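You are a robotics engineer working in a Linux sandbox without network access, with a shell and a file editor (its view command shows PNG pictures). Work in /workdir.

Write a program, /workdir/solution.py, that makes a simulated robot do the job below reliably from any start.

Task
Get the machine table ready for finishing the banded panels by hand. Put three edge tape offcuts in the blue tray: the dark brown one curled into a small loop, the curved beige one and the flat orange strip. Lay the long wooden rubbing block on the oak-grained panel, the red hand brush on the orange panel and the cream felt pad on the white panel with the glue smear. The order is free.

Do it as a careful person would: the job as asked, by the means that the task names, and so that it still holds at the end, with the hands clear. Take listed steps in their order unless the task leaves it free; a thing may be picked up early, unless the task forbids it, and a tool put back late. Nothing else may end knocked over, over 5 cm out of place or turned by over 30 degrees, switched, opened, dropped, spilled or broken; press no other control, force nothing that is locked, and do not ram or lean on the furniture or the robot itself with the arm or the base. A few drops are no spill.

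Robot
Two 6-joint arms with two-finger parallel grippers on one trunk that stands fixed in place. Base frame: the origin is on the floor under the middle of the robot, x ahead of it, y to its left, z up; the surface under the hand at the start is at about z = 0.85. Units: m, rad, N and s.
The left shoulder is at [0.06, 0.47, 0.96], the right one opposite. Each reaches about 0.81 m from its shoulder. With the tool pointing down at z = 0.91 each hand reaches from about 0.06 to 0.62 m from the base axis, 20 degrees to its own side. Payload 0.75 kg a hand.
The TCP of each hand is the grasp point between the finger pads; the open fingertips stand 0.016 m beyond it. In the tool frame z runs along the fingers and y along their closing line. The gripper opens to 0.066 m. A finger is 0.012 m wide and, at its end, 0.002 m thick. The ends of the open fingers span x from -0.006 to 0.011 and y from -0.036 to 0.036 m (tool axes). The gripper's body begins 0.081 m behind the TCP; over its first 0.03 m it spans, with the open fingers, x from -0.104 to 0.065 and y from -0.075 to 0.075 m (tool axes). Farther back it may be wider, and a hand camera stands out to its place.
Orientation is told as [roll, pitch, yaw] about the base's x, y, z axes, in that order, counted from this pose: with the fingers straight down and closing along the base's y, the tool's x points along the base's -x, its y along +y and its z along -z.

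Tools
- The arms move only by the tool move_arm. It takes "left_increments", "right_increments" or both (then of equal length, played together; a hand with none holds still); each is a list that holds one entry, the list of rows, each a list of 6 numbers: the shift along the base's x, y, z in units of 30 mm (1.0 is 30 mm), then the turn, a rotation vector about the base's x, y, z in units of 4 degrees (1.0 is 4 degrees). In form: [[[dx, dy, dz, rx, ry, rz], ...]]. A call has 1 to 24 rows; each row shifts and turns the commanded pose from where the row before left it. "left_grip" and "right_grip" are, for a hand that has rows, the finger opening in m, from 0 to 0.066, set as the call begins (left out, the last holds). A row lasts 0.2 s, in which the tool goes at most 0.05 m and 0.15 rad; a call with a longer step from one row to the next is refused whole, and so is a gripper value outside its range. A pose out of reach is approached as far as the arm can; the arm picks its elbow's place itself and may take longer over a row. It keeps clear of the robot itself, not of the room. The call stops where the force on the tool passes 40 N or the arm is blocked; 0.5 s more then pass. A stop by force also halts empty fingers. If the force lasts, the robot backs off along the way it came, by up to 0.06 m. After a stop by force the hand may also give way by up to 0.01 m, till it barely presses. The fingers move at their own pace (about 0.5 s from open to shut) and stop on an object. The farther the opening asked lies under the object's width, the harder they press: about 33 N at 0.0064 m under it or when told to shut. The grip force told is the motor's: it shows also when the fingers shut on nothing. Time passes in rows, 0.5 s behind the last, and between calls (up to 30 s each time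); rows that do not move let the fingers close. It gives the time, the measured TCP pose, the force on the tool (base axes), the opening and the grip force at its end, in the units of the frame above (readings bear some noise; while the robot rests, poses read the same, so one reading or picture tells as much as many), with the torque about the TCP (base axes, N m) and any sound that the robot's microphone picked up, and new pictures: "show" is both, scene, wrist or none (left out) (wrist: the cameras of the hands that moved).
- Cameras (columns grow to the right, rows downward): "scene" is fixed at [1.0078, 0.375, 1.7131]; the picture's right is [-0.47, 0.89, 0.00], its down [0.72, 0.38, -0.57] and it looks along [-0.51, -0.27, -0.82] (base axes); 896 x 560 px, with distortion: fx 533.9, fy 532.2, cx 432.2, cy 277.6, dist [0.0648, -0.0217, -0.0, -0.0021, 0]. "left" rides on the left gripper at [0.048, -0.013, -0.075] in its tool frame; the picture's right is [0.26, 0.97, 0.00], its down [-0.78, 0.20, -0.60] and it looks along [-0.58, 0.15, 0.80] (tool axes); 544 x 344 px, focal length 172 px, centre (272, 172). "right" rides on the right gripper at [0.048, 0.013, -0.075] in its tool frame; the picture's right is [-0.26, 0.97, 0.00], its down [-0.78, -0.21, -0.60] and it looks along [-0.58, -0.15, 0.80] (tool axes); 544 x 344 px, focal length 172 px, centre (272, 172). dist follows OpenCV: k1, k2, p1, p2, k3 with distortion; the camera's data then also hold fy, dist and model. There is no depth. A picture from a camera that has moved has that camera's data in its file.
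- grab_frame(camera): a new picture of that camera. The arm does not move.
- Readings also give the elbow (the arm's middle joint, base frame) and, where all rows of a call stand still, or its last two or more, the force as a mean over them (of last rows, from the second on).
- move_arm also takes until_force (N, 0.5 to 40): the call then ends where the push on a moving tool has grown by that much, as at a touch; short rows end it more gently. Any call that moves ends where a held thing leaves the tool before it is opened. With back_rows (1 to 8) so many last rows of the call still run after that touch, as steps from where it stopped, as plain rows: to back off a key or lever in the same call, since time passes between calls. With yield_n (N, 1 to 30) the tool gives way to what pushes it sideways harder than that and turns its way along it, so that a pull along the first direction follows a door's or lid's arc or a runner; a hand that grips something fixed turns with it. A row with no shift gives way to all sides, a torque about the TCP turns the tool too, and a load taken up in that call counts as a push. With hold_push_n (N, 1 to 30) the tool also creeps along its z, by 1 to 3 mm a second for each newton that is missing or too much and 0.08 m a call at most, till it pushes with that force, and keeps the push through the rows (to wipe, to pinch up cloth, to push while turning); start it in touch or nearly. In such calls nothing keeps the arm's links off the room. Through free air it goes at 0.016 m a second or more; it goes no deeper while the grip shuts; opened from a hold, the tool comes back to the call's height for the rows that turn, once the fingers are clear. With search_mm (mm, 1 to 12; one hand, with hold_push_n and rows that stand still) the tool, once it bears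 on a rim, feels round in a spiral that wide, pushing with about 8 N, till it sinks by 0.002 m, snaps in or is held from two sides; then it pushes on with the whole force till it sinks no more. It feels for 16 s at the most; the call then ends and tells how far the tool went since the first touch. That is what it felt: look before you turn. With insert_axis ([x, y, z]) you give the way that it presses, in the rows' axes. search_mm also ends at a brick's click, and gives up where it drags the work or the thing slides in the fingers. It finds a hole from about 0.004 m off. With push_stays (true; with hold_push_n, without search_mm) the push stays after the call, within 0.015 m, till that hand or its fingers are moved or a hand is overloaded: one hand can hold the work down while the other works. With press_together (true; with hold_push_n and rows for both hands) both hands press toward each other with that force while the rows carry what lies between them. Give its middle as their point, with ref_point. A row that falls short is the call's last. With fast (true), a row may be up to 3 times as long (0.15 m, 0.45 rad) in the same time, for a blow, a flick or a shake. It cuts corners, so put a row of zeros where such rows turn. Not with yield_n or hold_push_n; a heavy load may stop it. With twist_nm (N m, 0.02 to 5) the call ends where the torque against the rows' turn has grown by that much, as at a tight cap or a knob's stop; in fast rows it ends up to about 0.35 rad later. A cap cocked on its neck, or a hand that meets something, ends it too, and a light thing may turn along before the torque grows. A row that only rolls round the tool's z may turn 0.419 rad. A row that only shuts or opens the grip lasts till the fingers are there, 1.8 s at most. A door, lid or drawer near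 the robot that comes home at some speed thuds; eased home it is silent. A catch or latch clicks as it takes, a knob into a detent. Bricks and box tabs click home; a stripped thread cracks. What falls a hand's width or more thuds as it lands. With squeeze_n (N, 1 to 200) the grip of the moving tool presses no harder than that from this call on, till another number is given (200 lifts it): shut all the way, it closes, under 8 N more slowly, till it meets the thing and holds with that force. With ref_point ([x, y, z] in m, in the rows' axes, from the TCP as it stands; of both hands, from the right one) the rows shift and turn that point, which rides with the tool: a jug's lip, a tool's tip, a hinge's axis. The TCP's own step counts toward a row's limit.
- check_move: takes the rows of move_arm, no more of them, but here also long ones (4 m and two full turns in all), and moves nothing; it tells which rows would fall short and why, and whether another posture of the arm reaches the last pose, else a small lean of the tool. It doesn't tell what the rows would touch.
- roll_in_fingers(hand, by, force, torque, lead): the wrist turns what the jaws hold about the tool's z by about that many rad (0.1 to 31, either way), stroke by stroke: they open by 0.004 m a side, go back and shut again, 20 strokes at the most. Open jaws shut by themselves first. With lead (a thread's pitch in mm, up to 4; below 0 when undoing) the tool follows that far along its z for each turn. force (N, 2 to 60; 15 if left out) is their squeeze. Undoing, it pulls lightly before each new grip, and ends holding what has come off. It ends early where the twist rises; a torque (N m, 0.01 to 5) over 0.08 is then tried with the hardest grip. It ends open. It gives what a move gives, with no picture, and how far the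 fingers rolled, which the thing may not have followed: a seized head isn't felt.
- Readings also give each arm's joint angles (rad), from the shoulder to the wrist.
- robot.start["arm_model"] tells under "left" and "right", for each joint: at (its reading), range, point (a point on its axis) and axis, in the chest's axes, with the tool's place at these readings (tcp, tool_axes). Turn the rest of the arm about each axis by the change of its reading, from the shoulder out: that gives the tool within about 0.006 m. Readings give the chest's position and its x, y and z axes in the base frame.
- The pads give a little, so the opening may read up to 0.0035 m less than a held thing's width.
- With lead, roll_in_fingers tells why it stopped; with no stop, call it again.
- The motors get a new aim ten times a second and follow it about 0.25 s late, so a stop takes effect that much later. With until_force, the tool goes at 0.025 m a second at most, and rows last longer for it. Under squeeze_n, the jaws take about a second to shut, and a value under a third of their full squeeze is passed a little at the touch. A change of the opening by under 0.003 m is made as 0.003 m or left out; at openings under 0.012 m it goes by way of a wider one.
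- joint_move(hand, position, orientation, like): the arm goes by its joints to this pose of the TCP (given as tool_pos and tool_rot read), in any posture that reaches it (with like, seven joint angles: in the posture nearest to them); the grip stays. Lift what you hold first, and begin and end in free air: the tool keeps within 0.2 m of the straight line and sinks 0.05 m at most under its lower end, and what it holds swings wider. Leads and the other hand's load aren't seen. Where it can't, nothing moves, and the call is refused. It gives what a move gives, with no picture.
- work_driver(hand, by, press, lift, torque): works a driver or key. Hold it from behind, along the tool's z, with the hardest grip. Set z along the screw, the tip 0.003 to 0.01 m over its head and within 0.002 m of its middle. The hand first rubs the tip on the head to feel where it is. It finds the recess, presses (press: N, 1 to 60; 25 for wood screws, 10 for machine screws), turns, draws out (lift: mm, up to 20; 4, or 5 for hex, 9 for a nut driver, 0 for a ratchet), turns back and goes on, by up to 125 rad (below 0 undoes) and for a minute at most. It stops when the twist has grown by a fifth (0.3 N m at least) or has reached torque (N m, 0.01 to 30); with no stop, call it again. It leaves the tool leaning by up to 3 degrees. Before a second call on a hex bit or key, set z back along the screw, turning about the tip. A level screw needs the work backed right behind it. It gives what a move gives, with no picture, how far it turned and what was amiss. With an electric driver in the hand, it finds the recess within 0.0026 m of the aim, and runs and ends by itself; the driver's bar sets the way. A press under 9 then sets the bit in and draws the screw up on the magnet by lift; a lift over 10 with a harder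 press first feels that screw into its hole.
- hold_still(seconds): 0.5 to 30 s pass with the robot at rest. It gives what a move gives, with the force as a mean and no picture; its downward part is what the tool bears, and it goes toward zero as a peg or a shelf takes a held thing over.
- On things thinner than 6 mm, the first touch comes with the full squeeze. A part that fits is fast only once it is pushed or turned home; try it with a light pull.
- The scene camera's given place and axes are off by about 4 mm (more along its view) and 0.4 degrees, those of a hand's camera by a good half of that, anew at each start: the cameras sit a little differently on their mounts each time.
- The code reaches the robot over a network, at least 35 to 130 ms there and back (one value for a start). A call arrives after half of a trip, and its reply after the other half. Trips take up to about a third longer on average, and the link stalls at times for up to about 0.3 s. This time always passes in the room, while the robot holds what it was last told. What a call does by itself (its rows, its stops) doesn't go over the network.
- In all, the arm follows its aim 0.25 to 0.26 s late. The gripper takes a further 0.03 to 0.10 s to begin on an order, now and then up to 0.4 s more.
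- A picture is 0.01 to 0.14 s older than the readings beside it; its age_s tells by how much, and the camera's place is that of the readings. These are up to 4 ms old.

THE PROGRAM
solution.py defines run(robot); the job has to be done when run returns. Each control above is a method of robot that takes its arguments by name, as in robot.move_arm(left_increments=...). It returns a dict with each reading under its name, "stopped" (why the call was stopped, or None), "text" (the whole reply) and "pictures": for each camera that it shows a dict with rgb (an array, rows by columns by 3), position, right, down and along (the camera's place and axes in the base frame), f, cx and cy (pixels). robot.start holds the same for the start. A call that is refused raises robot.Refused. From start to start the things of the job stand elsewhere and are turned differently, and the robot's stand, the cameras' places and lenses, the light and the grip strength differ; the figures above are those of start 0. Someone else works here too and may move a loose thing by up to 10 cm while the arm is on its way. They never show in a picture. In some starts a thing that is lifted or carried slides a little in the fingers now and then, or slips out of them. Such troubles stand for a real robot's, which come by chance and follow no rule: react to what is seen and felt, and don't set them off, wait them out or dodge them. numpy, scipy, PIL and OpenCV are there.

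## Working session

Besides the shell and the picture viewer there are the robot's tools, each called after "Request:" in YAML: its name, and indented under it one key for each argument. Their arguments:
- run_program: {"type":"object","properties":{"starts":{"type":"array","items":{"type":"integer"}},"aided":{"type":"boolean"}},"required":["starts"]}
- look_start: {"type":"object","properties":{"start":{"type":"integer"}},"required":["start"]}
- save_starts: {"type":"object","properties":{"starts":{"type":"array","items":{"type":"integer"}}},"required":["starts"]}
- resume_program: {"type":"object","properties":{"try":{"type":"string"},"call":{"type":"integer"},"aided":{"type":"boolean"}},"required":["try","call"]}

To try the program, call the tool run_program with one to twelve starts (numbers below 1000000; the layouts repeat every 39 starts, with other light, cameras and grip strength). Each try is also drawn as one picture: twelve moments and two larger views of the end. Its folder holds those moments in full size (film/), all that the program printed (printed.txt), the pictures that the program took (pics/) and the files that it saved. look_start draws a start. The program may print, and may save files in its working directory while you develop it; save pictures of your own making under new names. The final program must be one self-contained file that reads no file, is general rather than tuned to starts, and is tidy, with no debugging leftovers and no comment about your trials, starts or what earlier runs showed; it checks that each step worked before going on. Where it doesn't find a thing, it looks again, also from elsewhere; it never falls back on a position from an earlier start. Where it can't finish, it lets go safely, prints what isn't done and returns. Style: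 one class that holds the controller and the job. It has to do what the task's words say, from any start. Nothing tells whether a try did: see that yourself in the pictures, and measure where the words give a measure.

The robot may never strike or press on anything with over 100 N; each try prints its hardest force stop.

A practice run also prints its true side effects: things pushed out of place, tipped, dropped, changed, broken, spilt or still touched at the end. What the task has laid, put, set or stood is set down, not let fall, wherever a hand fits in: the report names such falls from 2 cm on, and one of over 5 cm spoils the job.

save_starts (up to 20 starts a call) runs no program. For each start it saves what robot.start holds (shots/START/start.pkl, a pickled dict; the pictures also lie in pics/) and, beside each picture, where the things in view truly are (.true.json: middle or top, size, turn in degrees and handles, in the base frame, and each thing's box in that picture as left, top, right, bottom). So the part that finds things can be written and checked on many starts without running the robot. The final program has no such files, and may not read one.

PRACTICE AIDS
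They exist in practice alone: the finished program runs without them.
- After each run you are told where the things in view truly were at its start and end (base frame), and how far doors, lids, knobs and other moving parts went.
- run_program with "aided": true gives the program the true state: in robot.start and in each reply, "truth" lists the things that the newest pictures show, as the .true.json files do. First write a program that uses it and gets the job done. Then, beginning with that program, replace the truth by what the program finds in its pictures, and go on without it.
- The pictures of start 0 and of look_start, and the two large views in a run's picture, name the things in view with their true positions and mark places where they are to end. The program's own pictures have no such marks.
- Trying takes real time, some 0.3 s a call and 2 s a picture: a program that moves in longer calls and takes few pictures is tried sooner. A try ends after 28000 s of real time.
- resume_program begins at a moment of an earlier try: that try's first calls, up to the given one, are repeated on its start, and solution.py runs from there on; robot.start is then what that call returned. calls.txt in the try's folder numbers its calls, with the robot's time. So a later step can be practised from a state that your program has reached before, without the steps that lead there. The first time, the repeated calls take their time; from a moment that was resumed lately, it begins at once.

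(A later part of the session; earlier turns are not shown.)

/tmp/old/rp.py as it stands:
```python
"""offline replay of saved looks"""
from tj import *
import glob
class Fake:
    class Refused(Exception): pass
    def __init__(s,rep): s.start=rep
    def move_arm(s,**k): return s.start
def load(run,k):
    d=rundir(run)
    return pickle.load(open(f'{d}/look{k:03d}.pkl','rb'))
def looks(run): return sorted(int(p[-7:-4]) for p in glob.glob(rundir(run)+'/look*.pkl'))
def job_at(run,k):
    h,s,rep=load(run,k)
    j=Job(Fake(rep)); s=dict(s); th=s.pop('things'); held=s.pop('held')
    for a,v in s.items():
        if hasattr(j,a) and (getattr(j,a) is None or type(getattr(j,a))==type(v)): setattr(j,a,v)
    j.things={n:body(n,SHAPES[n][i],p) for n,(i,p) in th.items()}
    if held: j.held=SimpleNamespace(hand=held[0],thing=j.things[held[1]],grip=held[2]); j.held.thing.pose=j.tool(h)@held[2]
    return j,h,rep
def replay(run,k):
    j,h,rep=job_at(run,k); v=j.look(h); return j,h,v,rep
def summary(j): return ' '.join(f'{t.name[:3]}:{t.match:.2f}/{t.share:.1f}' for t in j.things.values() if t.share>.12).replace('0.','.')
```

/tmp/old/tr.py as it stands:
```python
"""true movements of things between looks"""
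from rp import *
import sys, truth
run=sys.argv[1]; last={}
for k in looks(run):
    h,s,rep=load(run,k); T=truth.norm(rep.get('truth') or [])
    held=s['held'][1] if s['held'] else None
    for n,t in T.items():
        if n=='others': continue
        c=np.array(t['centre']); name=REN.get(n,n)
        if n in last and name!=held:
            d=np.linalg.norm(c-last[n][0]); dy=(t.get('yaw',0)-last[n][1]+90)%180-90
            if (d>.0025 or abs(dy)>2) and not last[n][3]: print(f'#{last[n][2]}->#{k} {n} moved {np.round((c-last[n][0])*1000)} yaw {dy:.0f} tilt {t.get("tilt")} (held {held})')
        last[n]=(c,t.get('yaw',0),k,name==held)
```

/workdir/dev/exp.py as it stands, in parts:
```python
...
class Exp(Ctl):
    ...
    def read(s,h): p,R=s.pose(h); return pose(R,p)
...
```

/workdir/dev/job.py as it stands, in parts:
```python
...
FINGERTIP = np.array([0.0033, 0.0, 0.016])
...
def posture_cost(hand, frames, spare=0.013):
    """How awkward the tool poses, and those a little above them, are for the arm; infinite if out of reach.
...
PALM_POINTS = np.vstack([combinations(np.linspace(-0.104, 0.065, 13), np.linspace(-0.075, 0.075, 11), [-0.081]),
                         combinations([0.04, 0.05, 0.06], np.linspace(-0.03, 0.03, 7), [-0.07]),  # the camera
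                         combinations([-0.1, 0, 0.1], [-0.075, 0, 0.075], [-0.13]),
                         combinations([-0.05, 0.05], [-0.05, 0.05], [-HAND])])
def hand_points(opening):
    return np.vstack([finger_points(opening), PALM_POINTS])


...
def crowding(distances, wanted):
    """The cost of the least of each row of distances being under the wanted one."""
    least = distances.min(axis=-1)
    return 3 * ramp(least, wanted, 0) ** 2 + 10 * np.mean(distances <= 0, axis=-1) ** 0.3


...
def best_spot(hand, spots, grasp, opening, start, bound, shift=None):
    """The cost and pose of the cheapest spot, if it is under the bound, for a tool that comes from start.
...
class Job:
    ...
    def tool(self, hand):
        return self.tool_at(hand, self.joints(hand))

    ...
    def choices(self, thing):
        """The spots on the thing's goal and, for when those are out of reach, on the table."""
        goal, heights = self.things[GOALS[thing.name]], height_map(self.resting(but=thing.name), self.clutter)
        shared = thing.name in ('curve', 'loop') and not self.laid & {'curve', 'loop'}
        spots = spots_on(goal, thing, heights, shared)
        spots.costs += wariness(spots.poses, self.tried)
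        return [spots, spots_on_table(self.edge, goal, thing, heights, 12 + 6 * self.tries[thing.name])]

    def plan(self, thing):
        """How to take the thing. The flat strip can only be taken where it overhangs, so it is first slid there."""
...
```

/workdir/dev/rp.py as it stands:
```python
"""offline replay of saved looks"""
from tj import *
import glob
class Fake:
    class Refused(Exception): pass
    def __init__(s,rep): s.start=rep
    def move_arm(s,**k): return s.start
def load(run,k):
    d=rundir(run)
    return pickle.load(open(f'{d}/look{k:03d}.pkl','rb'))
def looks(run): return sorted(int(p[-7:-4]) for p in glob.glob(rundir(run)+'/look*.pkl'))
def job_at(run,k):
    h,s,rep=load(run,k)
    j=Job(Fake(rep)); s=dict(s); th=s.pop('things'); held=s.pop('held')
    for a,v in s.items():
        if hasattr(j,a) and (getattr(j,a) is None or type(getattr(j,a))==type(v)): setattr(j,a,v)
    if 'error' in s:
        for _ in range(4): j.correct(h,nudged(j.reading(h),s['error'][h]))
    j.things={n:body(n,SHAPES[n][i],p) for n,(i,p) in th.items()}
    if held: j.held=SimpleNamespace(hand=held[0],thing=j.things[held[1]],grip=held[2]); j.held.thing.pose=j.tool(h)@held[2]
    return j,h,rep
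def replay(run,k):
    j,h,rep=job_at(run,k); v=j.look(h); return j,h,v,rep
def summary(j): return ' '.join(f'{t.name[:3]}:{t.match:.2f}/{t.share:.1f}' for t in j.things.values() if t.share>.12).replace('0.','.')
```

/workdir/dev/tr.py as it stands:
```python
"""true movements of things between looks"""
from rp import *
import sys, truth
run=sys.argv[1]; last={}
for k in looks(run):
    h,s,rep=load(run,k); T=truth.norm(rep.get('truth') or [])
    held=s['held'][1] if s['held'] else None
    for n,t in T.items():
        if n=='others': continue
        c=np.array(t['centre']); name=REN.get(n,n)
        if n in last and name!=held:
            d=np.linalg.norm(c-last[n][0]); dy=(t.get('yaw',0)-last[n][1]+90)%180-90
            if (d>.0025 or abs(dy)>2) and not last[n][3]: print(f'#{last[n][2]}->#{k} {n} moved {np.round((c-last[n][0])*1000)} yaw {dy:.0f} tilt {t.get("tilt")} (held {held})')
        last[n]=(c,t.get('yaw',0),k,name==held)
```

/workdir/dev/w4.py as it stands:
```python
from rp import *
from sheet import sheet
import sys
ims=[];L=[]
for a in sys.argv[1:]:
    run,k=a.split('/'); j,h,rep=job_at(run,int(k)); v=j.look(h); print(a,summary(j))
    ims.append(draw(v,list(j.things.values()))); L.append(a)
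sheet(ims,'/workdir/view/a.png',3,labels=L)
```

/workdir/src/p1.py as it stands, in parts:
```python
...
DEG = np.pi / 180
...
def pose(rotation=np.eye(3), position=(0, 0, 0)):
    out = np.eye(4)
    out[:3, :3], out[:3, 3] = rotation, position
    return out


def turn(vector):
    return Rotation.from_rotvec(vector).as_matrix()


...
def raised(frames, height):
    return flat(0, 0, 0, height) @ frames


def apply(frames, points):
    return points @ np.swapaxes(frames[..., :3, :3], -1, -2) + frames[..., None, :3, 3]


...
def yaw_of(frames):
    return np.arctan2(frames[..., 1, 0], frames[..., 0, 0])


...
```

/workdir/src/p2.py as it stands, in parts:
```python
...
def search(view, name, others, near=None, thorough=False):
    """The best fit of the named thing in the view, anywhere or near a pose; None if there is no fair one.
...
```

```bash
cd /workdir/runs; python - <<'E'
import glob,re
for d in sorted(glob.glob('021_*')+glob.glob('024_*')+glob.glob('019_*')):
    L=open(d+'/log.txt').read().split('\n'); plan=None; out=[]
    for i,l in enumerate(L):
        if l.startswith('PLAN'): plan=l
        if plan and plan.startswith('PLAN brush'):
            if 'closed' in l: m=re.search(r'at \[(\S+) \S+ tilt (\S+)',plan); out.append(f'| x{float(m[1]):.0f} t{m[2]} F{l.split()[2]}:')
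            m=re.search(r'true tilt (\d+).*mine tilt (\d+)',l)
            if m: out.append(f'{m[1]}/{m[2]}')
    print(d[:3],d[9:],' '.join(out))
E
```

```text
019 53 | x73 t40 F30.9: 0/1 3/2 1/0
019 56 | x58 t40 F33.1: 0/0 1/1 1/1
019 57 | x23 t10 F33.0: 0/1 3/1 3/0
019 58 | x26 t30 F29.2: 1/1 3/1 3/0
019 59 | x42 t35 F21.6: 0/0 2/1 1/0
019 60 | x-5 t35 F27.0: 0/1 6/6 0/0
019 61 | x73 t45 F33.2: 0/0 3/2 3/3
019 62 | x-4 t30 F20.0: 0/2 3/5 2/1
019 63 | x73 t45 F32.5: 1/0 2/1 1/1
019 80 | x89 t50 F33.0: 0/2 1/3 4/2
019 81 | x25 t25 F33.7: 1/1 1/4 3/1
019 87 | x89 t50 F33.5: 0/2 7/6 1/0 2/0
021 103 | x-4 t30 F32.5: 1/1 2/3 1/1
021 105 | x89 t50 F32.8: 0/0 6/5 1/0
021 106 | x-4 t30 F23.5: 0/0 4/4 2/0
021 109 | x-4 t30 F33.2: 0/1 2/1 1/1
021 110 | x-4 t30 F21.9: 1/3 5/6 3/0
021 111 | x42 t35 F32.0: 0/1 9/9 1/0 2/1
021 112 | x57 t35 F29.9: 0/0 4/3 1/0
021 115 | x88 t45 F22.4: 0/0 5/5 1/2
021 116 | x25 t25 F33.2: 1/1 3/1 2/1
021 78 | x27 t35 F33.3: 0/1 1/1 2/0
021 79 | x-4 t30 F33.3: 1/2 1/0 1/0
021 82 | x-4 t30 F33.1: 1/2 1/1 0/0
024 119 | x89 t50 F27.2: 16/1 21/2 20/1 12/1 0/1 0/1 14/3 6/7 6/10 15/1 1/3
024 133 | x-4 t30 F23.4: 0/1 1/1 1/0
024 134 | x72 t35 F32.8: 0/0 1/1 1/0
024 135 | x23 t10 F20.8: 0/2 2/0 2/0
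024 136 | x26 t30 F33.2: 0/1 2/1 1/0
024 137 | x71 t30 F28.1: 0/1 1/1 1/1
024 138 | x-4 t30 F33.4: 1/1 1/1 1/0
024 139 | x88 t45 F33.2: 0/1 3/3 1/0
024 140 | x-4 t30 F22.1: 1/0 0/1 0/0
024 141 | x73 t40 F24.6: 0/0 2/1 0/0
024 142 | x-4 t30 F25.3: 0/0 2/2 1/1
024 143 | x-3 t25 F28.0: 0/0 8/9 1/0
```

```bash
cd /workdir/dev; export OMP_NUM_THREADS=1 OPENBLAS_NUM_THREADS=1; cat > x5.py <<'E'
from rp import *
import sys
def show(run,k):
    j,h,v,rep=replay(run,k); held=j.held; thing=held.thing
    form,grasp=thing.shape,np.linalg.inv(held.grip); spots=j.choices(thing)[0]
    print(run,k,thing.name,'grasp tilt',np.arctan2(-grasp[2,0],-grasp[2,2])/DEG,grasp[:3,3])
    for pitch in np.array([0, 4, -4, 8, -8, 15, -15, 25, -25, 40, -40]) * DEG:
        pitched = pose(turn(pitch * grasp[:3, 1]))
        lowest = apply(pitched, np.vstack(form.solids))[:, 2].min()
        pitched = raised(pitched, -min(lowest, apply(pitched @ grasp, FINGERTIP[None])[0, 2]))
        extra = 200 * apply(pitched, form.foot)[:, 2].max(); e2=5 * crowding(apply(pitched @ grasp, PALM_POINTS)[:, 2], 0.012)
        cost, frame = best_spot(h, spots, pitched @ grasp, form.openings[-1], j.tool(h), 99, j.flaws[h][6:])
        if frame is not None:
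            t=frame@pitched@grasp; i=np.argmin(abs(spots.poses-frame).sum((1,2)))
            print(round(pitch/DEG),f'extra {extra:.1f} {e2:.1f} cost {cost:.1f} spot {spots.costs[i]:.1f} posture {posture_cost(h,t,0):.1f} crowd {1.5*crowding(spots.distance(apply(t,hand_points(form.openings[-1]))),.012):.1f}',frame[:3,3],round(yaw_of(frame)/DEG),'centre z',round((frame@pitched)[2,3],4))
for a in sys.argv[1:]:
    r,k=a.split('/'); show(r,int(k))
E
python x5.py 24:134/49 24:141/51 24:140/49; python tr.py 24:134; python w4.py 24:134/51 24:134/52 24:141/53 24:141/54 24:140/51 24:140/52
```

```text
24:134 49 strip grasp tilt -7.628944709302398 [-0.0243  0.0005  0.0086]
0 extra 1.4 0.0 cost 13.3 spot 1.0 posture 2.3 crowd 9.3 [ 0.4739 -0.0879  0.863 ] -90 centre z 0.8699
4 extra 1.4 0.0 cost 11.7 spot 6.9 posture 2.5 crowd 1.5 [ 0.4916 -0.0855  0.858 ] -105 centre z 0.8628
-4 extra 2.3 0.0 cost 13.5 spot 7.6 posture 3.0 crowd 2.7 [ 0.4983 -0.0912  0.863 ] 8 centre z 0.8719
8 extra 1.9 0.0 cost 10.4 spot 7.2 posture 1.7 crowd 0.8 [ 0.4916 -0.0855  0.863 ] -105 centre z 0.8679
-8 extra 3.2 0.0 cost 11.6 spot 6.8 posture 2.8 crowd 1.8 [ 0.5034 -0.0839  0.858 ] 0 centre z 0.8689
15 extra 3.6 0.0 cost 8.9 spot 7.2 posture 0.5 crowd 0.1 [ 0.4916 -0.0855  0.863 ] -172 centre z 0.8721
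-15 extra 4.7 0.0 cost 9.7 spot 6.1 posture 2.2 crowd 0.6 [ 0.4957 -0.0717  0.858 ] 98 centre z 0.8723
25 extra 5.9 0.0 cost 4.3 spot 3.0 posture 0.0 crowd 0.6 [ 0.4798 -0.0871  0.868 ] -97 centre z 0.8828
-25 extra 6.7 0.0 cost 8.8 spot 6.4 posture 1.1 crowd 0.6 [ 0.4957 -0.0717  0.863 ] 98 centre z 0.8817
40 extra 9.0 0.0 cost 2.5 spot 1.5 posture 0.4 crowd 0.1 [ 0.4713 -0.0683  0.868 ] -90 centre z 0.8905
-40 extra 9.4 0.0 cost 9.8 spot 7.5 posture 0.2 crowd 1.2 [ 0.4948 -0.0652  0.863 ] 98 centre z 0.8873
24:141 51 strip grasp tilt 6.750413053285114 [ 0.0234 -0.0003  0.0094]
0 extra 1.4 0.0 cost 5.9 spot 2.8 posture 2.1 crowd 0.6 [0.4189 0.0139 0.868 ] -142 centre z 0.8749
4 extra 1.5 0.0 cost 6.6 spot 2.9 posture 0.0 crowd 3.4 [ 0.4014 -0.065   0.868 ] -180 centre z 0.8732
-4 extra 2.2 0.0 cost 5.2 spot 2.8 posture 1.5 crowd 0.6 [0.4189 0.0073 0.868 ] -165 centre z 0.8766
8 extra 1.9 0.0 cost 5.9 spot 2.1 posture 0.1 crowd 3.4 [ 0.4014 -0.065   0.858 ] -180 centre z 0.8629
-8 extra 3.0 0.0 cost 4.2 spot 2.8 posture 0.3 crowd 0.6 [0.4189 0.0139 0.868 ] -127 centre z 0.8783
15 extra 3.6 0.0 cost 4.0 spot 2.4 posture 0.8 crowd 0.6 [ 0.4014 -0.065   0.863 ] -180 centre z 0.8721
-15 extra 4.4 0.0 cost 5.0 spot 2.8 posture 0.2 crowd 1.8 [0.4189 0.0073 0.868 ] -165 centre z 0.8811
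25 extra 5.9 0.0 cost 3.2 spot 2.2 posture 0.3 crowd 0.1 [ 0.4192 -0.0584  0.863 ] 105 centre z 0.8778
-25 extra 6.3 0.0 cost 6.6 spot 2.8 posture 0.0 crowd 3.4 [0.4189 0.0139 0.868 ] -157 centre z 0.8847
40 extra 9.0 0.0 cost 2.1 spot 0.7 posture 0.5 crowd 0.1 [ 0.4014 -0.065   0.858 ] -37 centre z 0.8805
-40 extra 9.0 0.0 cost 11.3 spot 7.0 posture 0.4 crowd 3.4 [0.4307 0.0205 0.868 ] -172 centre z 0.8905
24:140 49 loop grasp tilt 29.99999999999999 [-0.0022 -0.0247  0.0225]
0 extra 0.0 0.0 cost 2.5 spot 1.9 posture 0.0 crowd 0.0 [ 0.4991 -0.0756  0.858 ] 60 centre z 0.858
4 extra 1.3 0.0 cost 2.4 spot 2.2 posture 0.0 crowd 0.0 [ 0.4991 -0.0888  0.863 ] 0 centre z 0.8661
-4 extra 1.2 0.0 cost 2.5 spot 1.9 posture 0.0 crowd 0.0 [ 0.4991 -0.0756  0.858 ] 60 centre z 0.8611
8 extra 2.5 0.0 cost 2.2 spot 1.9 posture 0.0 crowd 0.1 [ 0.4991 -0.0888  0.858 ] 0 centre z 0.8643
-8 extra 2.5 0.0 cost 2.6 spot 1.9 posture 0.0 crowd 0.1 [ 0.4991 -0.0756  0.858 ] 60 centre z 0.8643
15 extra 4.7 0.0 cost 2.3 spot 1.9 posture 0.3 crowd 0.0 [ 0.499  -0.1019  0.858 ] -8 centre z 0.8696
-15 extra 4.6 0.0 cost 2.8 spot 2.3 posture 0.2 crowd 0.1 [ 0.4872 -0.0493  0.863 ] 22 centre z 0.8746
25 extra 7.6 0.0 cost 2.7 spot 2.0 posture 0.5 crowd 0.1 [ 0.4871 -0.1216  0.858 ] -8 centre z 0.877
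-25 extra 7.5 0.0 cost 3.4 spot 2.3 posture 0.6 crowd 0.1 [ 0.4871 -0.1282  0.863 ] -23 centre z 0.882
40 extra 11.6 0.0 cost 1.3 spot 0.2 posture 0.6 crowd 0.0 [ 0.5169 -0.1151  0.858 ] -98 centre z 0.8869
-40 extra 11.4 29.7 cost 4.5 spot 2.9 posture 1.1 crowd 0.1 [ 0.4872 -0.0427  0.868 ] -15 centre z 0.8969
#39->#40 loop moved [1. 3. 0.] yaw 1 tilt 1 (held None)
#39->#40 tray moved [0. 4. 0.] yaw 0 tilt 0 (held None)
#39->#40 arc moved [0. 3. 0.] yaw 1 tilt 0 (held None)
#40->#41 loop moved [-1.  5.  0.] yaw 0 tilt 1 (held strip)
#40->#41 tray moved [0. 8. 0.] yaw 0 tilt 0 (held strip)
#40->#41 arc moved [0. 5. 0.] yaw 0 tilt 0 (held strip)
24:134/51 tra:.92/.4 str:1.00/.4 loo:.75/1.0 cur:.65/.4
24:134/52 tra:.99/.5 oak:.97/.1 str:.79/.9 loo:.73/1.0 cur:.77/1.0
24:141/53 tra:.97/.4 bru:.90/.2 blo:.97/.2 str:1.00/.4 loo:.77/.7 cur:.98/.5
24:141/54 tra:.95/.6 ora:.99/.2 bru:.93/.6 blo:.94/.3 str:.33/.8 loo:.76/1.0 cur:.98/.7
24:140/51 tra:.96/.3 blo:.81/.2 str:.91/.3 loo:.82/.5 cur:.87/.3
24:140/52 tra:.98/.5 ora:.74/.2 oak:1.00/.3 bru:.78/.3 blo:.95/.5 str:.92/.6 loo:.53/.6 cur:.39/.4
```

View /workdir/view/a.png

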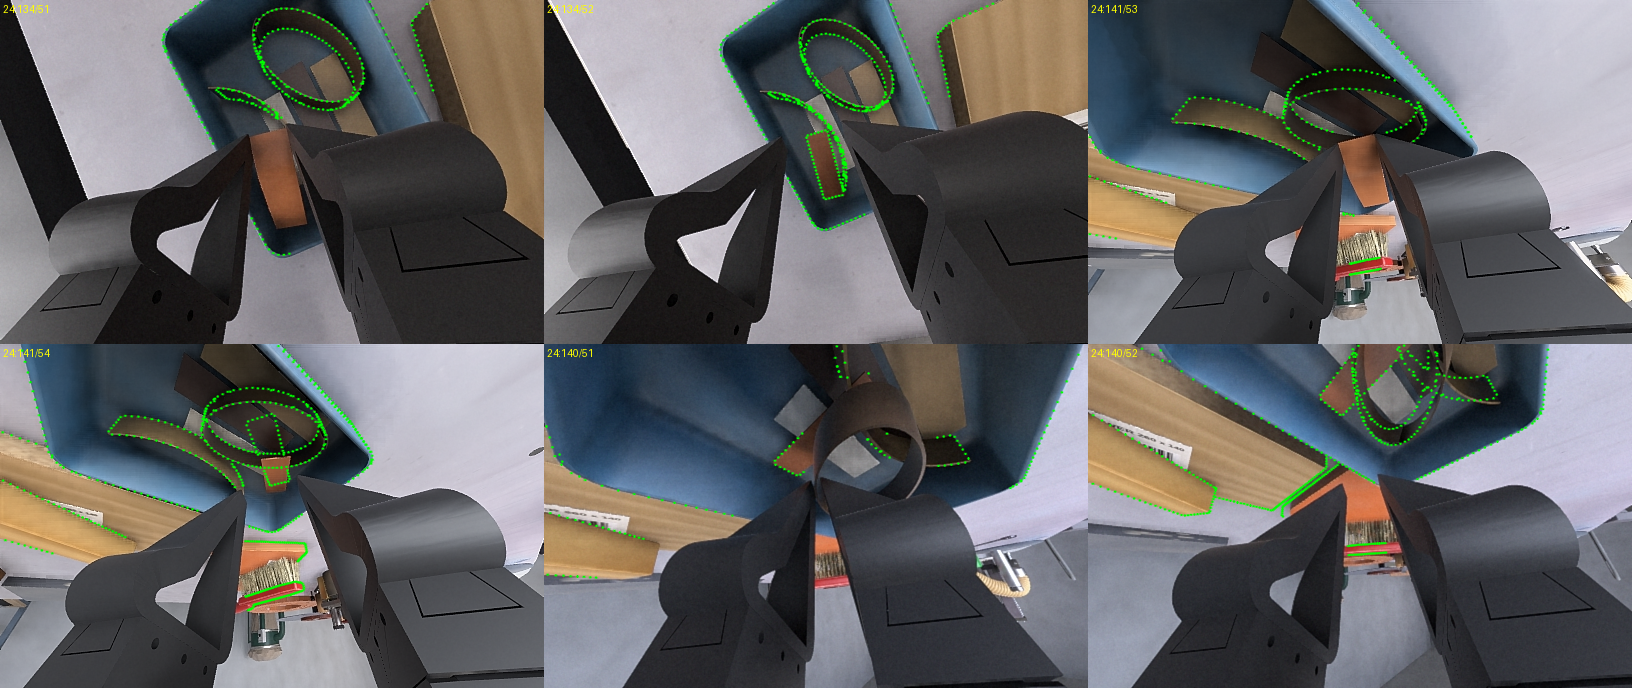

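```bash
cd /workdir; ls; wc -l src/*.py; cat src/build.sh; cat src/p1.py
```

```text
dev
pics
runs
shots
solution.py
src
start0
view
  135 src/debug.py
  278 src/p1.py
  307 src/p2.py
  167 src/p3.py
  145 src/p4.py
  548 src/p5.py
 1580 total
#!/bin/sh
cd /workdir/src; cat p[0-9].py > ../dev/job.py
if [ "$1" = debug ]; then cat ../dev/job.py debug.py > ../solution.py; fi
if [ "$1" = final ]; then cp ../dev/job.py ../solution.py; fi
"""Put three edge tape offcuts in the tray and lay block, brush and pad on their panels.

Things are found by fitting their known shapes to the colour edges in the pictures. The same fit
tells where a hand's camera, and so the hand, truly is among them, which the joints do not.
"""
from copy import copy
from types import SimpleNamespace

import cv2
import numpy as np
from scipy.spatial import ConvexHull
from scipy.spatial.transform import Rotation

TABLE = 0.85
UP = np.array([0.0, 0.0, 1.0])
DEG = np.pi / 180
GOALS = {'brush': 'orange panel', 'block': 'oak panel', 'pad': 'white panel',
         'strip': 'tray', 'curve': 'tray', 'loop': 'tray'}
SUPPORTS = {'tray': 0.005, 'orange panel': 0.018, 'oak panel': 0.018, 'white panel': 0.018}  # floor heights


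# ---------------------------------------------------------------- poses (4 x 4)

def pose(rotation=np.eye(3), position=(0, 0, 0)):
    out = np.eye(4)
    out[:3, :3], out[:3, 3] = rotation, position
    return out


def turn(vector):
    return Rotation.from_rotvec(vector).as_matrix()


def flat(x, y, yaw, z=0.0):
    """A level pose, or one for each entry where arrays are given."""
    x, y, yaw, z = np.broadcast_arrays(x, y, yaw, z)
    out = np.tile(np.eye(4), x.shape + (1, 1))
    out[..., 0, 0] = out[..., 1, 1] = np.cos(yaw)
    out[..., 1, 0], out[..., 0, 1] = np.sin(yaw), -np.sin(yaw)
    out[..., :3, 3] = np.stack([x, y, z], axis=-1)
    return out


def raised(frames, height):
    return flat(0, 0, 0, height) @ frames


def apply(frames, points):
    return points @ np.swapaxes(frames[..., :3, :3], -1, -2) + frames[..., None, :3, 3]


def nudged(frames, step):
    """The frames shifted by step[:3] and turned about their own origins by step[3:]."""
    out = pose(turn(step[3:])) @ frames
    out[..., :3, 3] = frames[..., :3, 3] + step[:3]
    return out


def between(start, end):
    """The step that nudges start into end."""
    spin = Rotation.from_matrix(end[:3, :3] @ start[:3, :3].T).as_rotvec()
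    return np.r_[end[:3, 3] - start[:3, 3], spin]


def yaw_of(frames):
    return np.arctan2(frames[..., 1, 0], frames[..., 0, 0])


def unit(vectors):
    return vectors / (np.linalg.norm(vectors, axis=-1, keepdims=True) + 1e-12)


def ramp(values, low, high):
    return np.clip((values - low) / (high - low), 0, 1)


def line(start, end, stride=0.02, spin=0.08):
    """Poses along the straight way to the end."""
    step = between(start, end)
    count = int(max(np.linalg.norm(step[:3]) / stride, np.linalg.norm(step[3:]) / spin)) + 1
    return [nudged(start, step * (k + 1) / count) for k in range(count)]


def near_to(first, second, shift, spin):
    step = between(first, second)
    return np.linalg.norm(step[:3]) < shift and np.linalg.norm(step[3:]) < spin


def combinations(*ranges):
    return np.stack(np.meshgrid(*ranges, indexing='ij'), axis=-1).reshape(-1, len(ranges))


# ---------------------------------------------------------------- shapes, made of convex parts

def rounded(length, width, radius, steps):
    """The outline of a rectangle with round corners."""
    points = []
    for k, signs in enumerate(((1, 1), (-1, 1), (-1, -1), (1, -1))):
        angles = (k + np.linspace(0, 1, steps)) * np.pi / 2
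        middle = np.array([length / 2 - radius, width / 2 - radius]) * signs
        points.extend(middle + radius * np.c_[np.cos(angles), np.sin(angles)])
    return np.array(points)


def at_height(outline, z):
    return np.concatenate([outline, np.zeros_like(outline[..., :1]) + z], axis=-1)


def prism(outline, bottom, top):
    return np.vstack([at_height(outline, bottom), at_height(outline, top)])


def slab(length, width, bottom, top, bevel=0.0):
    return np.vstack([prism(rounded(length - 2 * bevel, width - 2 * bevel, 0, 1), bottom, top),
                      prism(rounded(length, width, bevel, 2), bottom + bevel, top - bevel)])


def wall(line, height, thickness):
    """A thin upright wall along a line, one part for each of its stretches."""
    side = unit(np.gradient(line, axis=0)) @ np.array([[0, 1], [-1, 0]]) * thickness / 2
    return [prism(np.vstack([(line + side)[k:k + 2], (line - side)[k:k + 2]]), 0, height)
            for k in range(len(line) - 1)]


def bar(*sections):
    """A bar along x through bevelled sections (x, width, bottom, top, bevel)."""
    return np.array([(x, y, z + (bottom + top) / 2) for x, width, bottom, top, bevel in sections
                     for y, z in rounded(width, top - bottom, bevel, 2)])


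def underside(solids, spacing):
    """Points along the lower edges of the solids."""
    points = []
    for solid in solids:
        ring = at_height(solid[ConvexHull(solid[:, :2]).vertices, :2], solid[:, 2].min())
        for start, end in zip(ring, np.roll(ring, -1, axis=0)):
            points.extend(np.linspace(start, end, int(np.linalg.norm(end - start) / spacing) + 2))
    return np.array(points)[np.unique(np.round(np.array(points) / 0.003), axis=0, return_index=True)[1]]


def shape(colour, parts, plain=(), period=np.pi, swing=0.15, shut=0.0, soft=False, veiled=False, **grip):
    """A shape whose parts show the colour, while its plain parts only take up room or, if it is veiled, hide them.

    swing: how freely a fit may pitch it between the fingers. shut: the opening to shut to. soft: whether
    it squashes. grip: holds (rows of x, y, yaw, cost), the fingertips' height there, the width
    between the fingers, and the openings to come with, widest first.
    """
    solids = list(parts) + list(plain)
    faces = [np.unique(ConvexHull(part).equations.round(6), axis=0) for part in solids]
    planes = np.array([np.resize(face, (max(map(len, faces)), 4)) for face in faces])
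    size = np.ptp(np.vstack(solids), axis=0)
    lower = underside(solids, size[0] / 20)
    return SimpleNamespace(colour=colour, parts=list(parts), solids=solids, planes=planes, period=period,
                           size=size, underside=lower, foot=lower[lower[:, 2] < 0.002],
                           swing=swing, shut=shut, soft=soft, veiled=veiled, **grip)


def holds_along(places, middle=0.0, cost=15.0):
    return np.array([(x, 0, 0, cost * abs(x - middle)) for x in places])


def curled_tape(colour, line, height, period, holds):
    """Tape standing on its edge, held by its wall at the line's points named in holds, each at a cost."""
    heading = np.gradient(line, axis=0)
    rows = [(*line[k], np.arctan2(heading[k, 1], heading[k, 0]), cost) for k, cost in holds.items()]
    return shape(colour, wall(line, height, 0.001), period=period, swing=0.02, holds=np.array(rows), tips=0.005,
                 width=0.001, openings=(0.022, 0.013))


def toppled(form, quarters, pitch=0.0, **grip):
    """The shape rolled over by so many quarter turns."""
    rolled = pose(turn([quarters * np.pi / 2, 0, 0]) @ turn([0, pitch, 0]))
    rolled[1, 3] = -apply(rolled, form.solids[0])[:, 1].mean()
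    rolled[2, 3] = -apply(rolled, np.vstack(form.solids))[:, 2].min()
    solids = [apply(rolled, solid) for solid in form.solids]
    return shape(form.colour, solids[:len(form.parts)], solids[len(form.parts):], form.period, form.swing, **grip)


def make_shapes():
    """For each thing, the ways in which it can lie; the usual one comes first."""
    rim = rounded(0.167, 0.117, 0.009, 3)
    lap, bow = np.linspace(0, 2 * np.pi, 21), np.linspace(-0.833, 0.833, 11)
    handle = bar((-0.138, 0.0174, 0.0574, 0.075, 0.004), (0, 0.0214, 0.047, 0.068, 0.005))
    back = bar((-0.0195, 0.0334, 0.045, 0.0595, 0.003), (0.107, 0.0334, 0.045, 0.0595, 0.003),
               (0.1405, 0.026, 0.046, 0.059, 0.003))
    bristles = bar((-0.012, 0.032, 0, 0.045, 0.001), (0.135, 0.032, 0, 0.045, 0.001))
    splayed = np.vstack([bristles, bar((-0.012, 0.062, 0.004, 0.006, 0), (0.145, 0.062, 0.004, 0.006, 0))])
    brush = shape('red', [handle, back], [bristles], 2 * np.pi, tips=0.034, width=0.033, openings=(0.06, 0.048),
                  holds=holds_along([-0.003, 0.01, 0.025, 0.04, 0.055, 0.07, 0.085], 0.025))
    pad = shape('cream', [slab(0.0845, 0.0545, 0, 0.025, 0.003)], holds=holds_along([-0.015, 0, 0.015]),
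                tips=0.006, width=0.0545, openings=(0.066,), soft=True)
    curve = curled_tape('beige', np.c_[0.075 * np.sin(bow), 0.075 * np.cos(bow) - 0.0628], 0.022, 2 * np.pi,
                        {2: 0.6, 3: 0.3, 4: 0.1, 5: 0, 6: 0.1, 7: 0.3, 8: 0.6})
    by_handle = {'holds': holds_along([-0.036, -0.048]), 'tips': 0.005, 'width': 0.021, 'openings': (0.05, 0.036)}
    by_edges = {'width': 0.022, 'openings': (0.04, 0.034), 'shut': 0.0195}
    return {
        'tray': [shape('blue', wall(np.vstack([rim, rim[:1]]), 0.045, 0.002) + [prism(rim, 0, 0.004)])],
        'orange panel': [shape('warm', [slab(0.3, 0.17, 0, 0.018)])],
        'oak panel': [shape('wood', [slab(0.26, 0.14, 0, 0.018)])],
        'white panel': [shape('white', [slab(0.28, 0.16, 0.0175, 0.018)], [slab(0.279, 0.159, 0, 0.0175)])],
        'brush': [brush, toppled(brush, -1, **by_handle), toppled(brush, 1, **by_handle),
                  toppled(shape('red', [handle, back], [splayed], 2 * np.pi), 2, -0.057, veiled=True, **by_handle)],
        'block': [shape('wood', [slab(0.17, 0.0315, 0, 0.032, 0.001)], holds=holds_along(np.arange(-3, 4) * 0.015),
                        tips=0.008, width=0.0315, openings=(0.058, 0.044))],
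        'pad': [pad, toppled(pad, 1, holds=pad.holds, tips=0.025, width=0.025, openings=(0.05, 0.038), soft=True)],
        'strip': [shape('orange', [slab(0.07, 0.022, 0, 0.001)], holds=holds_along([-0.027, 0.027], cost=0),
                        tips=-0.006, **by_edges)],
        'loop': [curled_tape('brown', np.c_[0.0445 * np.cos(lap), 0.0247 * np.sin(lap)], 0.018, np.pi,
                             {k + half: abs(k - 5) / 4 for half in (0, 10) for k in range(3, 8)})],
        'curve': [curve, toppled(curve, 1, holds=holds_along([-0.012, 0, 0.012]), tips=0.014, **by_edges),
                  toppled(curve, -1, holds=holds_along([-0.038, 0.038], cost=0), tips=0.003, **by_edges)],
    }


def finger_shape(side):
    """One finger, in the tool's axes with the gripper shut."""
    tip = at_height(rounded(0.0098, 0.0018, 0, 1) + (0.0033, 0.0009), 0.016)
    root = at_height(np.array([(0.02, 0.024), (-0.016, 0.024), (-0.02, 0.0045), (0.02, 0)]), -0.04)
    waist = 0.65 * tip + 0.35 * root
    knuckle = np.array([(x, y, z) for y in (0, 0.03) for x, z in (
        (-0.019, -0.04), (0.023, -0.038), (0.032, -0.048), (0.032, -0.072), (-0.021, -0.058), (-0.012, -0.072))])
    parts = [(part + (0, 0.0003, 0)) * (1, side, 1) for part in (np.vstack([tip, waist]), np.vstack([waist, root]), knuckle)]
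    return shape('black', parts[:1], parts[1:])


SHAPES = make_shapes()
FINGERS = {side: finger_shape(side) for side in (-1, 1)}


def level_play(shift, spin):
    return np.diag([shift, shift, 0, 0, 0, spin])


def body(name, form, frame):
    """A shape at a pose, which a fit may move by about its play.

    The fit tells what share of its outline is seen, how long that is in the picture, and how well it matches.
    """
    return SimpleNamespace(name=name, shape=form, pose=frame, play=np.zeros((6, 6)), share=0.0, extent=0.0, match=0.0)


def pierced(thing, eye, points, reach, margin=0.0):
    """Which sight lines from the eye pass through the thing, up to reach times the way to the points.

    The reach may differ for each of its solids.
    """
    inverse, planes = np.linalg.inv(thing.pose), thing.shape.planes
    start, rays = inverse[:3] @ np.r_[eye, 1], (points - eye) @ inverse[:3, :3].T
    room = margin - planes[..., :3] @ start - planes[..., 3]
    rate = (rays @ planes[..., :3].reshape(-1, 3).T).reshape(len(rays), *room.shape)
    crossing = room / np.where(abs(rate) < 1e-12, 1e-12, rate)
    enter = np.where(rate <= -1e-12, crossing, 0).max(axis=2)
    leave = np.where(rate > -1e-12, crossing, np.inf).min(axis=2)
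    return (np.maximum(enter, 0) < np.minimum(leave, reach)).any(axis=1)


def inset(support, points):
    """How far the points lie inside the support's outline."""
    local = apply(np.linalg.inv(support.pose), points)
    return (support.shape.size[:2] / 2 - abs(local[..., :2])).min(axis=-1)


def is_on(support, thing):
    """Whether the thing is wholly within the tray, or has its middle well on the panel."""
    if support.name == 'tray':
        return inset(support, apply(thing.pose, thing.shape.foot)).min() > -0.004
    return inset(support, thing.pose[None, :3, 3])[0] > 0.01


def floor_height(things, points):
    """The height of the table, panel or tray floor under each point."""
    heights = np.full(points.shape[:-1], TABLE)
    for thing in things:
        if thing.name in SUPPORTS:
            heights[inset(thing, points) > 0] = TABLE + SUPPORTS[thing.name]
    return heights
```

```bash
cd /workdir; cat src/p4.py
```

```text
# ---------------------------------------------------------------- choosing grips and places

OVERHANG = 0.022  # how far the flat strip is slid out over the table's edge


def wariness(frames, tried):
    """The cost of the frames being much like those that were tried before."""
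    costs = np.zeros(len(frames))
    for other in tried:
        shifts, spins = np.sum((frames - other)[:, :3, 3] ** 2, axis=1), np.sum((frames - other)[:, :3, :3] ** 2, axis=(1, 2))
        costs += 2 * np.exp(-shifts / 0.02 ** 2 - spins / 0.35 ** 2)
    return costs


def grasps(thing, holds, tips, distance, tried):
    """Ways to take the thing, cheapest first; a way's grasp is the tool's pose in the thing's axes."""
    form = thing.shape
    rows = [(hold, flip, tilt) for hold in holds for flip in (0, np.pi) for tilt in np.arange(-25, 51, 5) * DEG]
    local = np.array([tool_pose(x, y, tips, yaw + flip, tilt) for (x, y, yaw, _), flip, tilt in rows])
    costs = np.array([hold[3] + 1.5 * tilt ** 2 for hold, _, tilt in rows])
    palms = apply(local, PALM_POINTS)
    outside = (np.einsum('gnk,pfk->gnpf', palms, form.planes[..., :3]) + form.planes[..., 3]).max(axis=3).min(axis=2)
    costs += crowding(np.minimum(outside, palms[..., 2]), 0.02)
    frames = thing.pose @ local
    costs += wariness(frames, tried) + 0.3 * (1 + frames[:, 0, 0])  # the camera should face the table
    tight = np.array([crowding(distance(apply(frames, hand_points(opening))), 0.012) + 0.3 * k
                      for k, opening in enumerate(form.openings)])
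    costs += tight.min(axis=0)
    ways = [SimpleNamespace(cost=cost, hand=hand, grasp=grasp, opening=form.openings[k]) for hand in SHOULDERS
            for cost, grasp, k in zip(costs + posture_cost(hand, frames), local, tight.argmin(axis=0))]
    return sorted((way for way in ways if np.isfinite(way.cost)), key=lambda way: way.cost)


def spots_on(support, thing, heights, shared):
    """Poses for the thing on the support, with their costs; if shared, it should keep to one side.

    In the tray, a pose may lie a little above the floor so that the hand stays clear of the rim.
    """
    half, floor, walled = support.shape.size[:2] / 2, SUPPORTS[support.name], support.name == 'tray'
    x, y, yaw = combinations(np.linspace(-0.7, 0.7, 19), np.linspace(-0.7, 0.7, 15), np.arange(0, 360, 7.5) * DEG).T
    local = flat(x * half[0], y * half[1], yaw, floor)
    points = apply(local, thing.shape.underside)
    margin = (half - abs(apply(local, thing.shape.foot)[..., :2])).min(axis=(1, 2))
    costs = (0.5 if walled else 3.0) * (x ** 2 + y ** 2) + 8 * ramp(margin, 0.012, -0.04) ** 2
    costs += 3 * ramp((half - abs(points[..., :2])).min(axis=(1, 2)), 0.005, -0.12)
    if shared:
        costs += 40 * (np.minimum(points[..., 1].max(axis=1), -points[..., 1].min(axis=1)) + 0.03)
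    inside = margin > (0.004 if walled else -0.04)
    frames, distance = support.pose @ local[inside], distance_field(heights, TABLE + floor)
    costs = costs[inside] + crowding(distance(apply(frames, thing.shape.underside)), 0.007)
    lifts = (0.003, 0.008, 0.013) if walled else (0.0,)
    return SimpleNamespace(base=support, poses=np.vstack([raised(frames, lift) for lift in lifts]), distance=distance,
                           costs=np.concatenate([costs + 5000 * lift ** 2 for lift in lifts]))


def spots_on_table(edge, goal, thing, heights, cost):
    """Free poses on the table from which to take the thing anew, best with a leaning grip that reaches far."""
    x, y, yaw = combinations(np.arange(0.06, 0.3, 0.02), np.arange(-0.3, 0.4, 0.02), np.arange(0, 360, 15) * DEG).T
    local, distance = flat(x, y, yaw), distance_field(heights, TABLE)
    points, frames = apply(local, thing.shape.underside), edge.pose @ local
    costs = cost + 15 * np.hypot(x - 0.1, frames[:, 1, 3] - goal.pose[1, 3]) + 5 * (points[..., 0].min(axis=1) < 0.01)
    costs += 2 * crowding(distance(apply(edge.pose, points)), 0.02)
    x, y, yaw, _ = thing.shape.holds[-1]
    tools = frames @ tool_pose(x, y, thing.shape.tips, yaw + np.pi, 50 * DEG)
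    costs += np.minimum(posture_cost('left' if goal.pose[1, 3] > 0 else 'right', tools), 5)
    costs += crowding(distance(apply(tools, PALM_POINTS[::4])), 0.04)
    return SimpleNamespace(base=edge, poses=frames, costs=costs, distance=distance)


def best_spot(hand, spots, grasp, opening, start, bound, shift=None):
    """The cost and pose of the cheapest spot, if it is under the bound, for a tool that comes from start.

    Where the arm's shift is known, its whole reach may be used.
    """
    tools = spots.poses @ grasp
    turning = abs(joints_for(hand, tools)[0][:, 5] - joints_for(hand, start)[0][5])
    costs = posture_cost(hand, tools) if shift is None else posture_cost(hand, pose(position=-shift) @ tools, 0)
    costs += spots.costs + 0.15 * turning + 0.2 * (1 + tools[:, 0, 0])
    costs += np.linalg.norm(tools[:, :2, 3] - start[:2, 3], axis=1)
    best, points = (np.inf, None), hand_points(opening)
    for batch in np.array_split(np.argsort(costs), len(costs) // 200 + 1)[:12]:
        if costs[batch[0]] < min(bound, best[0]):
            full = costs[batch] + 1.5 * crowding(spots.distance(apply(tools[batch], points)), 0.012)
            best = min(best, (full.min(), spots.poses[batch[full.argmin()]]), key=lambda spot: spot[0])
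    return best


def plan_carry(thing, ways, choices):
    """The cheapest of the ways to take the thing, counting the best spot among the choices that it allows."""
    best = SimpleNamespace(cost=np.inf)
    for spots in choices:
        for way in ways:
            if way.cost + spots.costs.min() < best.cost:
                cost = way.cost + best_spot(way.hand, spots, way.grasp, thing.shape.openings[-1],
                                            thing.pose @ way.grasp, best.cost - way.cost)[0]
                if cost < best.cost:
                    best = SimpleNamespace(cost=cost, way=way)
    return best


def plan_laying(held, tool, shift, choices):
    """The best spot for a held thing: its base, its floor and the thing's pose in the base's axes, pitched if need be."""
    best = SimpleNamespace(cost=np.inf)
    form, grasp = held.thing.shape, np.linalg.inv(held.grip)
    for spots in choices:
        for pitch in np.array([0, 4, -4, 8, -8, 15, -15, 25, -25, 40, -40, 60, -60]) * DEG:
            pitched = pose(turn(pitch * grasp[:3, 1]))
            lowest = apply(pitched, np.vstack(form.solids))[:, 2].min()
            pitched = raised(pitched, -min(lowest, apply(pitched @ grasp, FINGERTIP[None])[0, 2]))
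            extra = 200 * apply(pitched, form.foot)[:, 2].max()
            extra += 5 * crowding(apply(pitched @ grasp, PALM_POINTS)[:, 2], 0.012)
            cost, frame = best_spot(held.hand, spots, pitched @ grasp, form.openings[-1], tool, best.cost - extra, shift)
            if cost + extra < best.cost:
                best = SimpleNamespace(cost=cost + extra, base=spots.base, floor=frame[2, 3],
                                       local=np.linalg.inv(spots.base.pose) @ frame @ pitched)
    return best


def plan_slide(strip, edge, heights, tried):
    """A way to take the strip by its trailing half, and the poses to slide it through till it overhangs the edge."""
    distance = distance_field(heights, TABLE)
    best = SimpleNamespace(cost=np.inf)
    exits = np.arange(-0.4, 0.4, 0.015)
    for way in grasps(strip, holds_along([-0.016, 0.016], cost=0), 0.0, distance, tried)[:40]:
        if way.cost > best.cost:
            break
        ends = edge.pose @ flat(0.035 - OVERHANG, exits, 0 if way.grasp[0, 3] > 0 else np.pi)
        points = np.vstack([strip.shape.underside, apply(way.grasp, hand_points(0.03)[::2])])
        spin = between(strip.pose, ends[0])[5]
        rolls = joints_for(way.hand, ends @ way.grasp)[0][:, 5] - joints_for(way.hand, strip.pose @ way.grasp)[0][5]
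        costs = way.cost + posture_cost(way.hand, ends @ way.grasp) + 0.5 * abs(spin) + 9 * (abs(rolls + spin) > np.pi)
        costs += 3 * np.linalg.norm(ends[:, :2, 3] - strip.pose[:2, 3], axis=1)
        costs += crowding(distance(apply(ends, points)), 0.04)
        for k in np.argsort(costs)[:8]:
            for share, aside in combinations([0.25, 0.5, 0.75], [0, -0.03, 0.03, -0.07, 0.07]):
                x, y = strip.pose[:2, 3] + share * (ends[k, :2, 3] - strip.pose[:2, 3]) + (0, aside)
                via = flat(x, y, yaw_of(ends[k]), TABLE)
                path = np.array(line(strip.pose, via, 0.01, 0.15) + line(via, ends[k], 0.01))
                gaps = distance(apply(path, points))
                cost = costs[k] + 5 * abs(aside) + 0.5 * crowding(gaps, 0.02).sum()
                if cost < best.cost:
                    best = SimpleNamespace(cost=cost, way=way, stops=[via, ends[k]])
    return best
```

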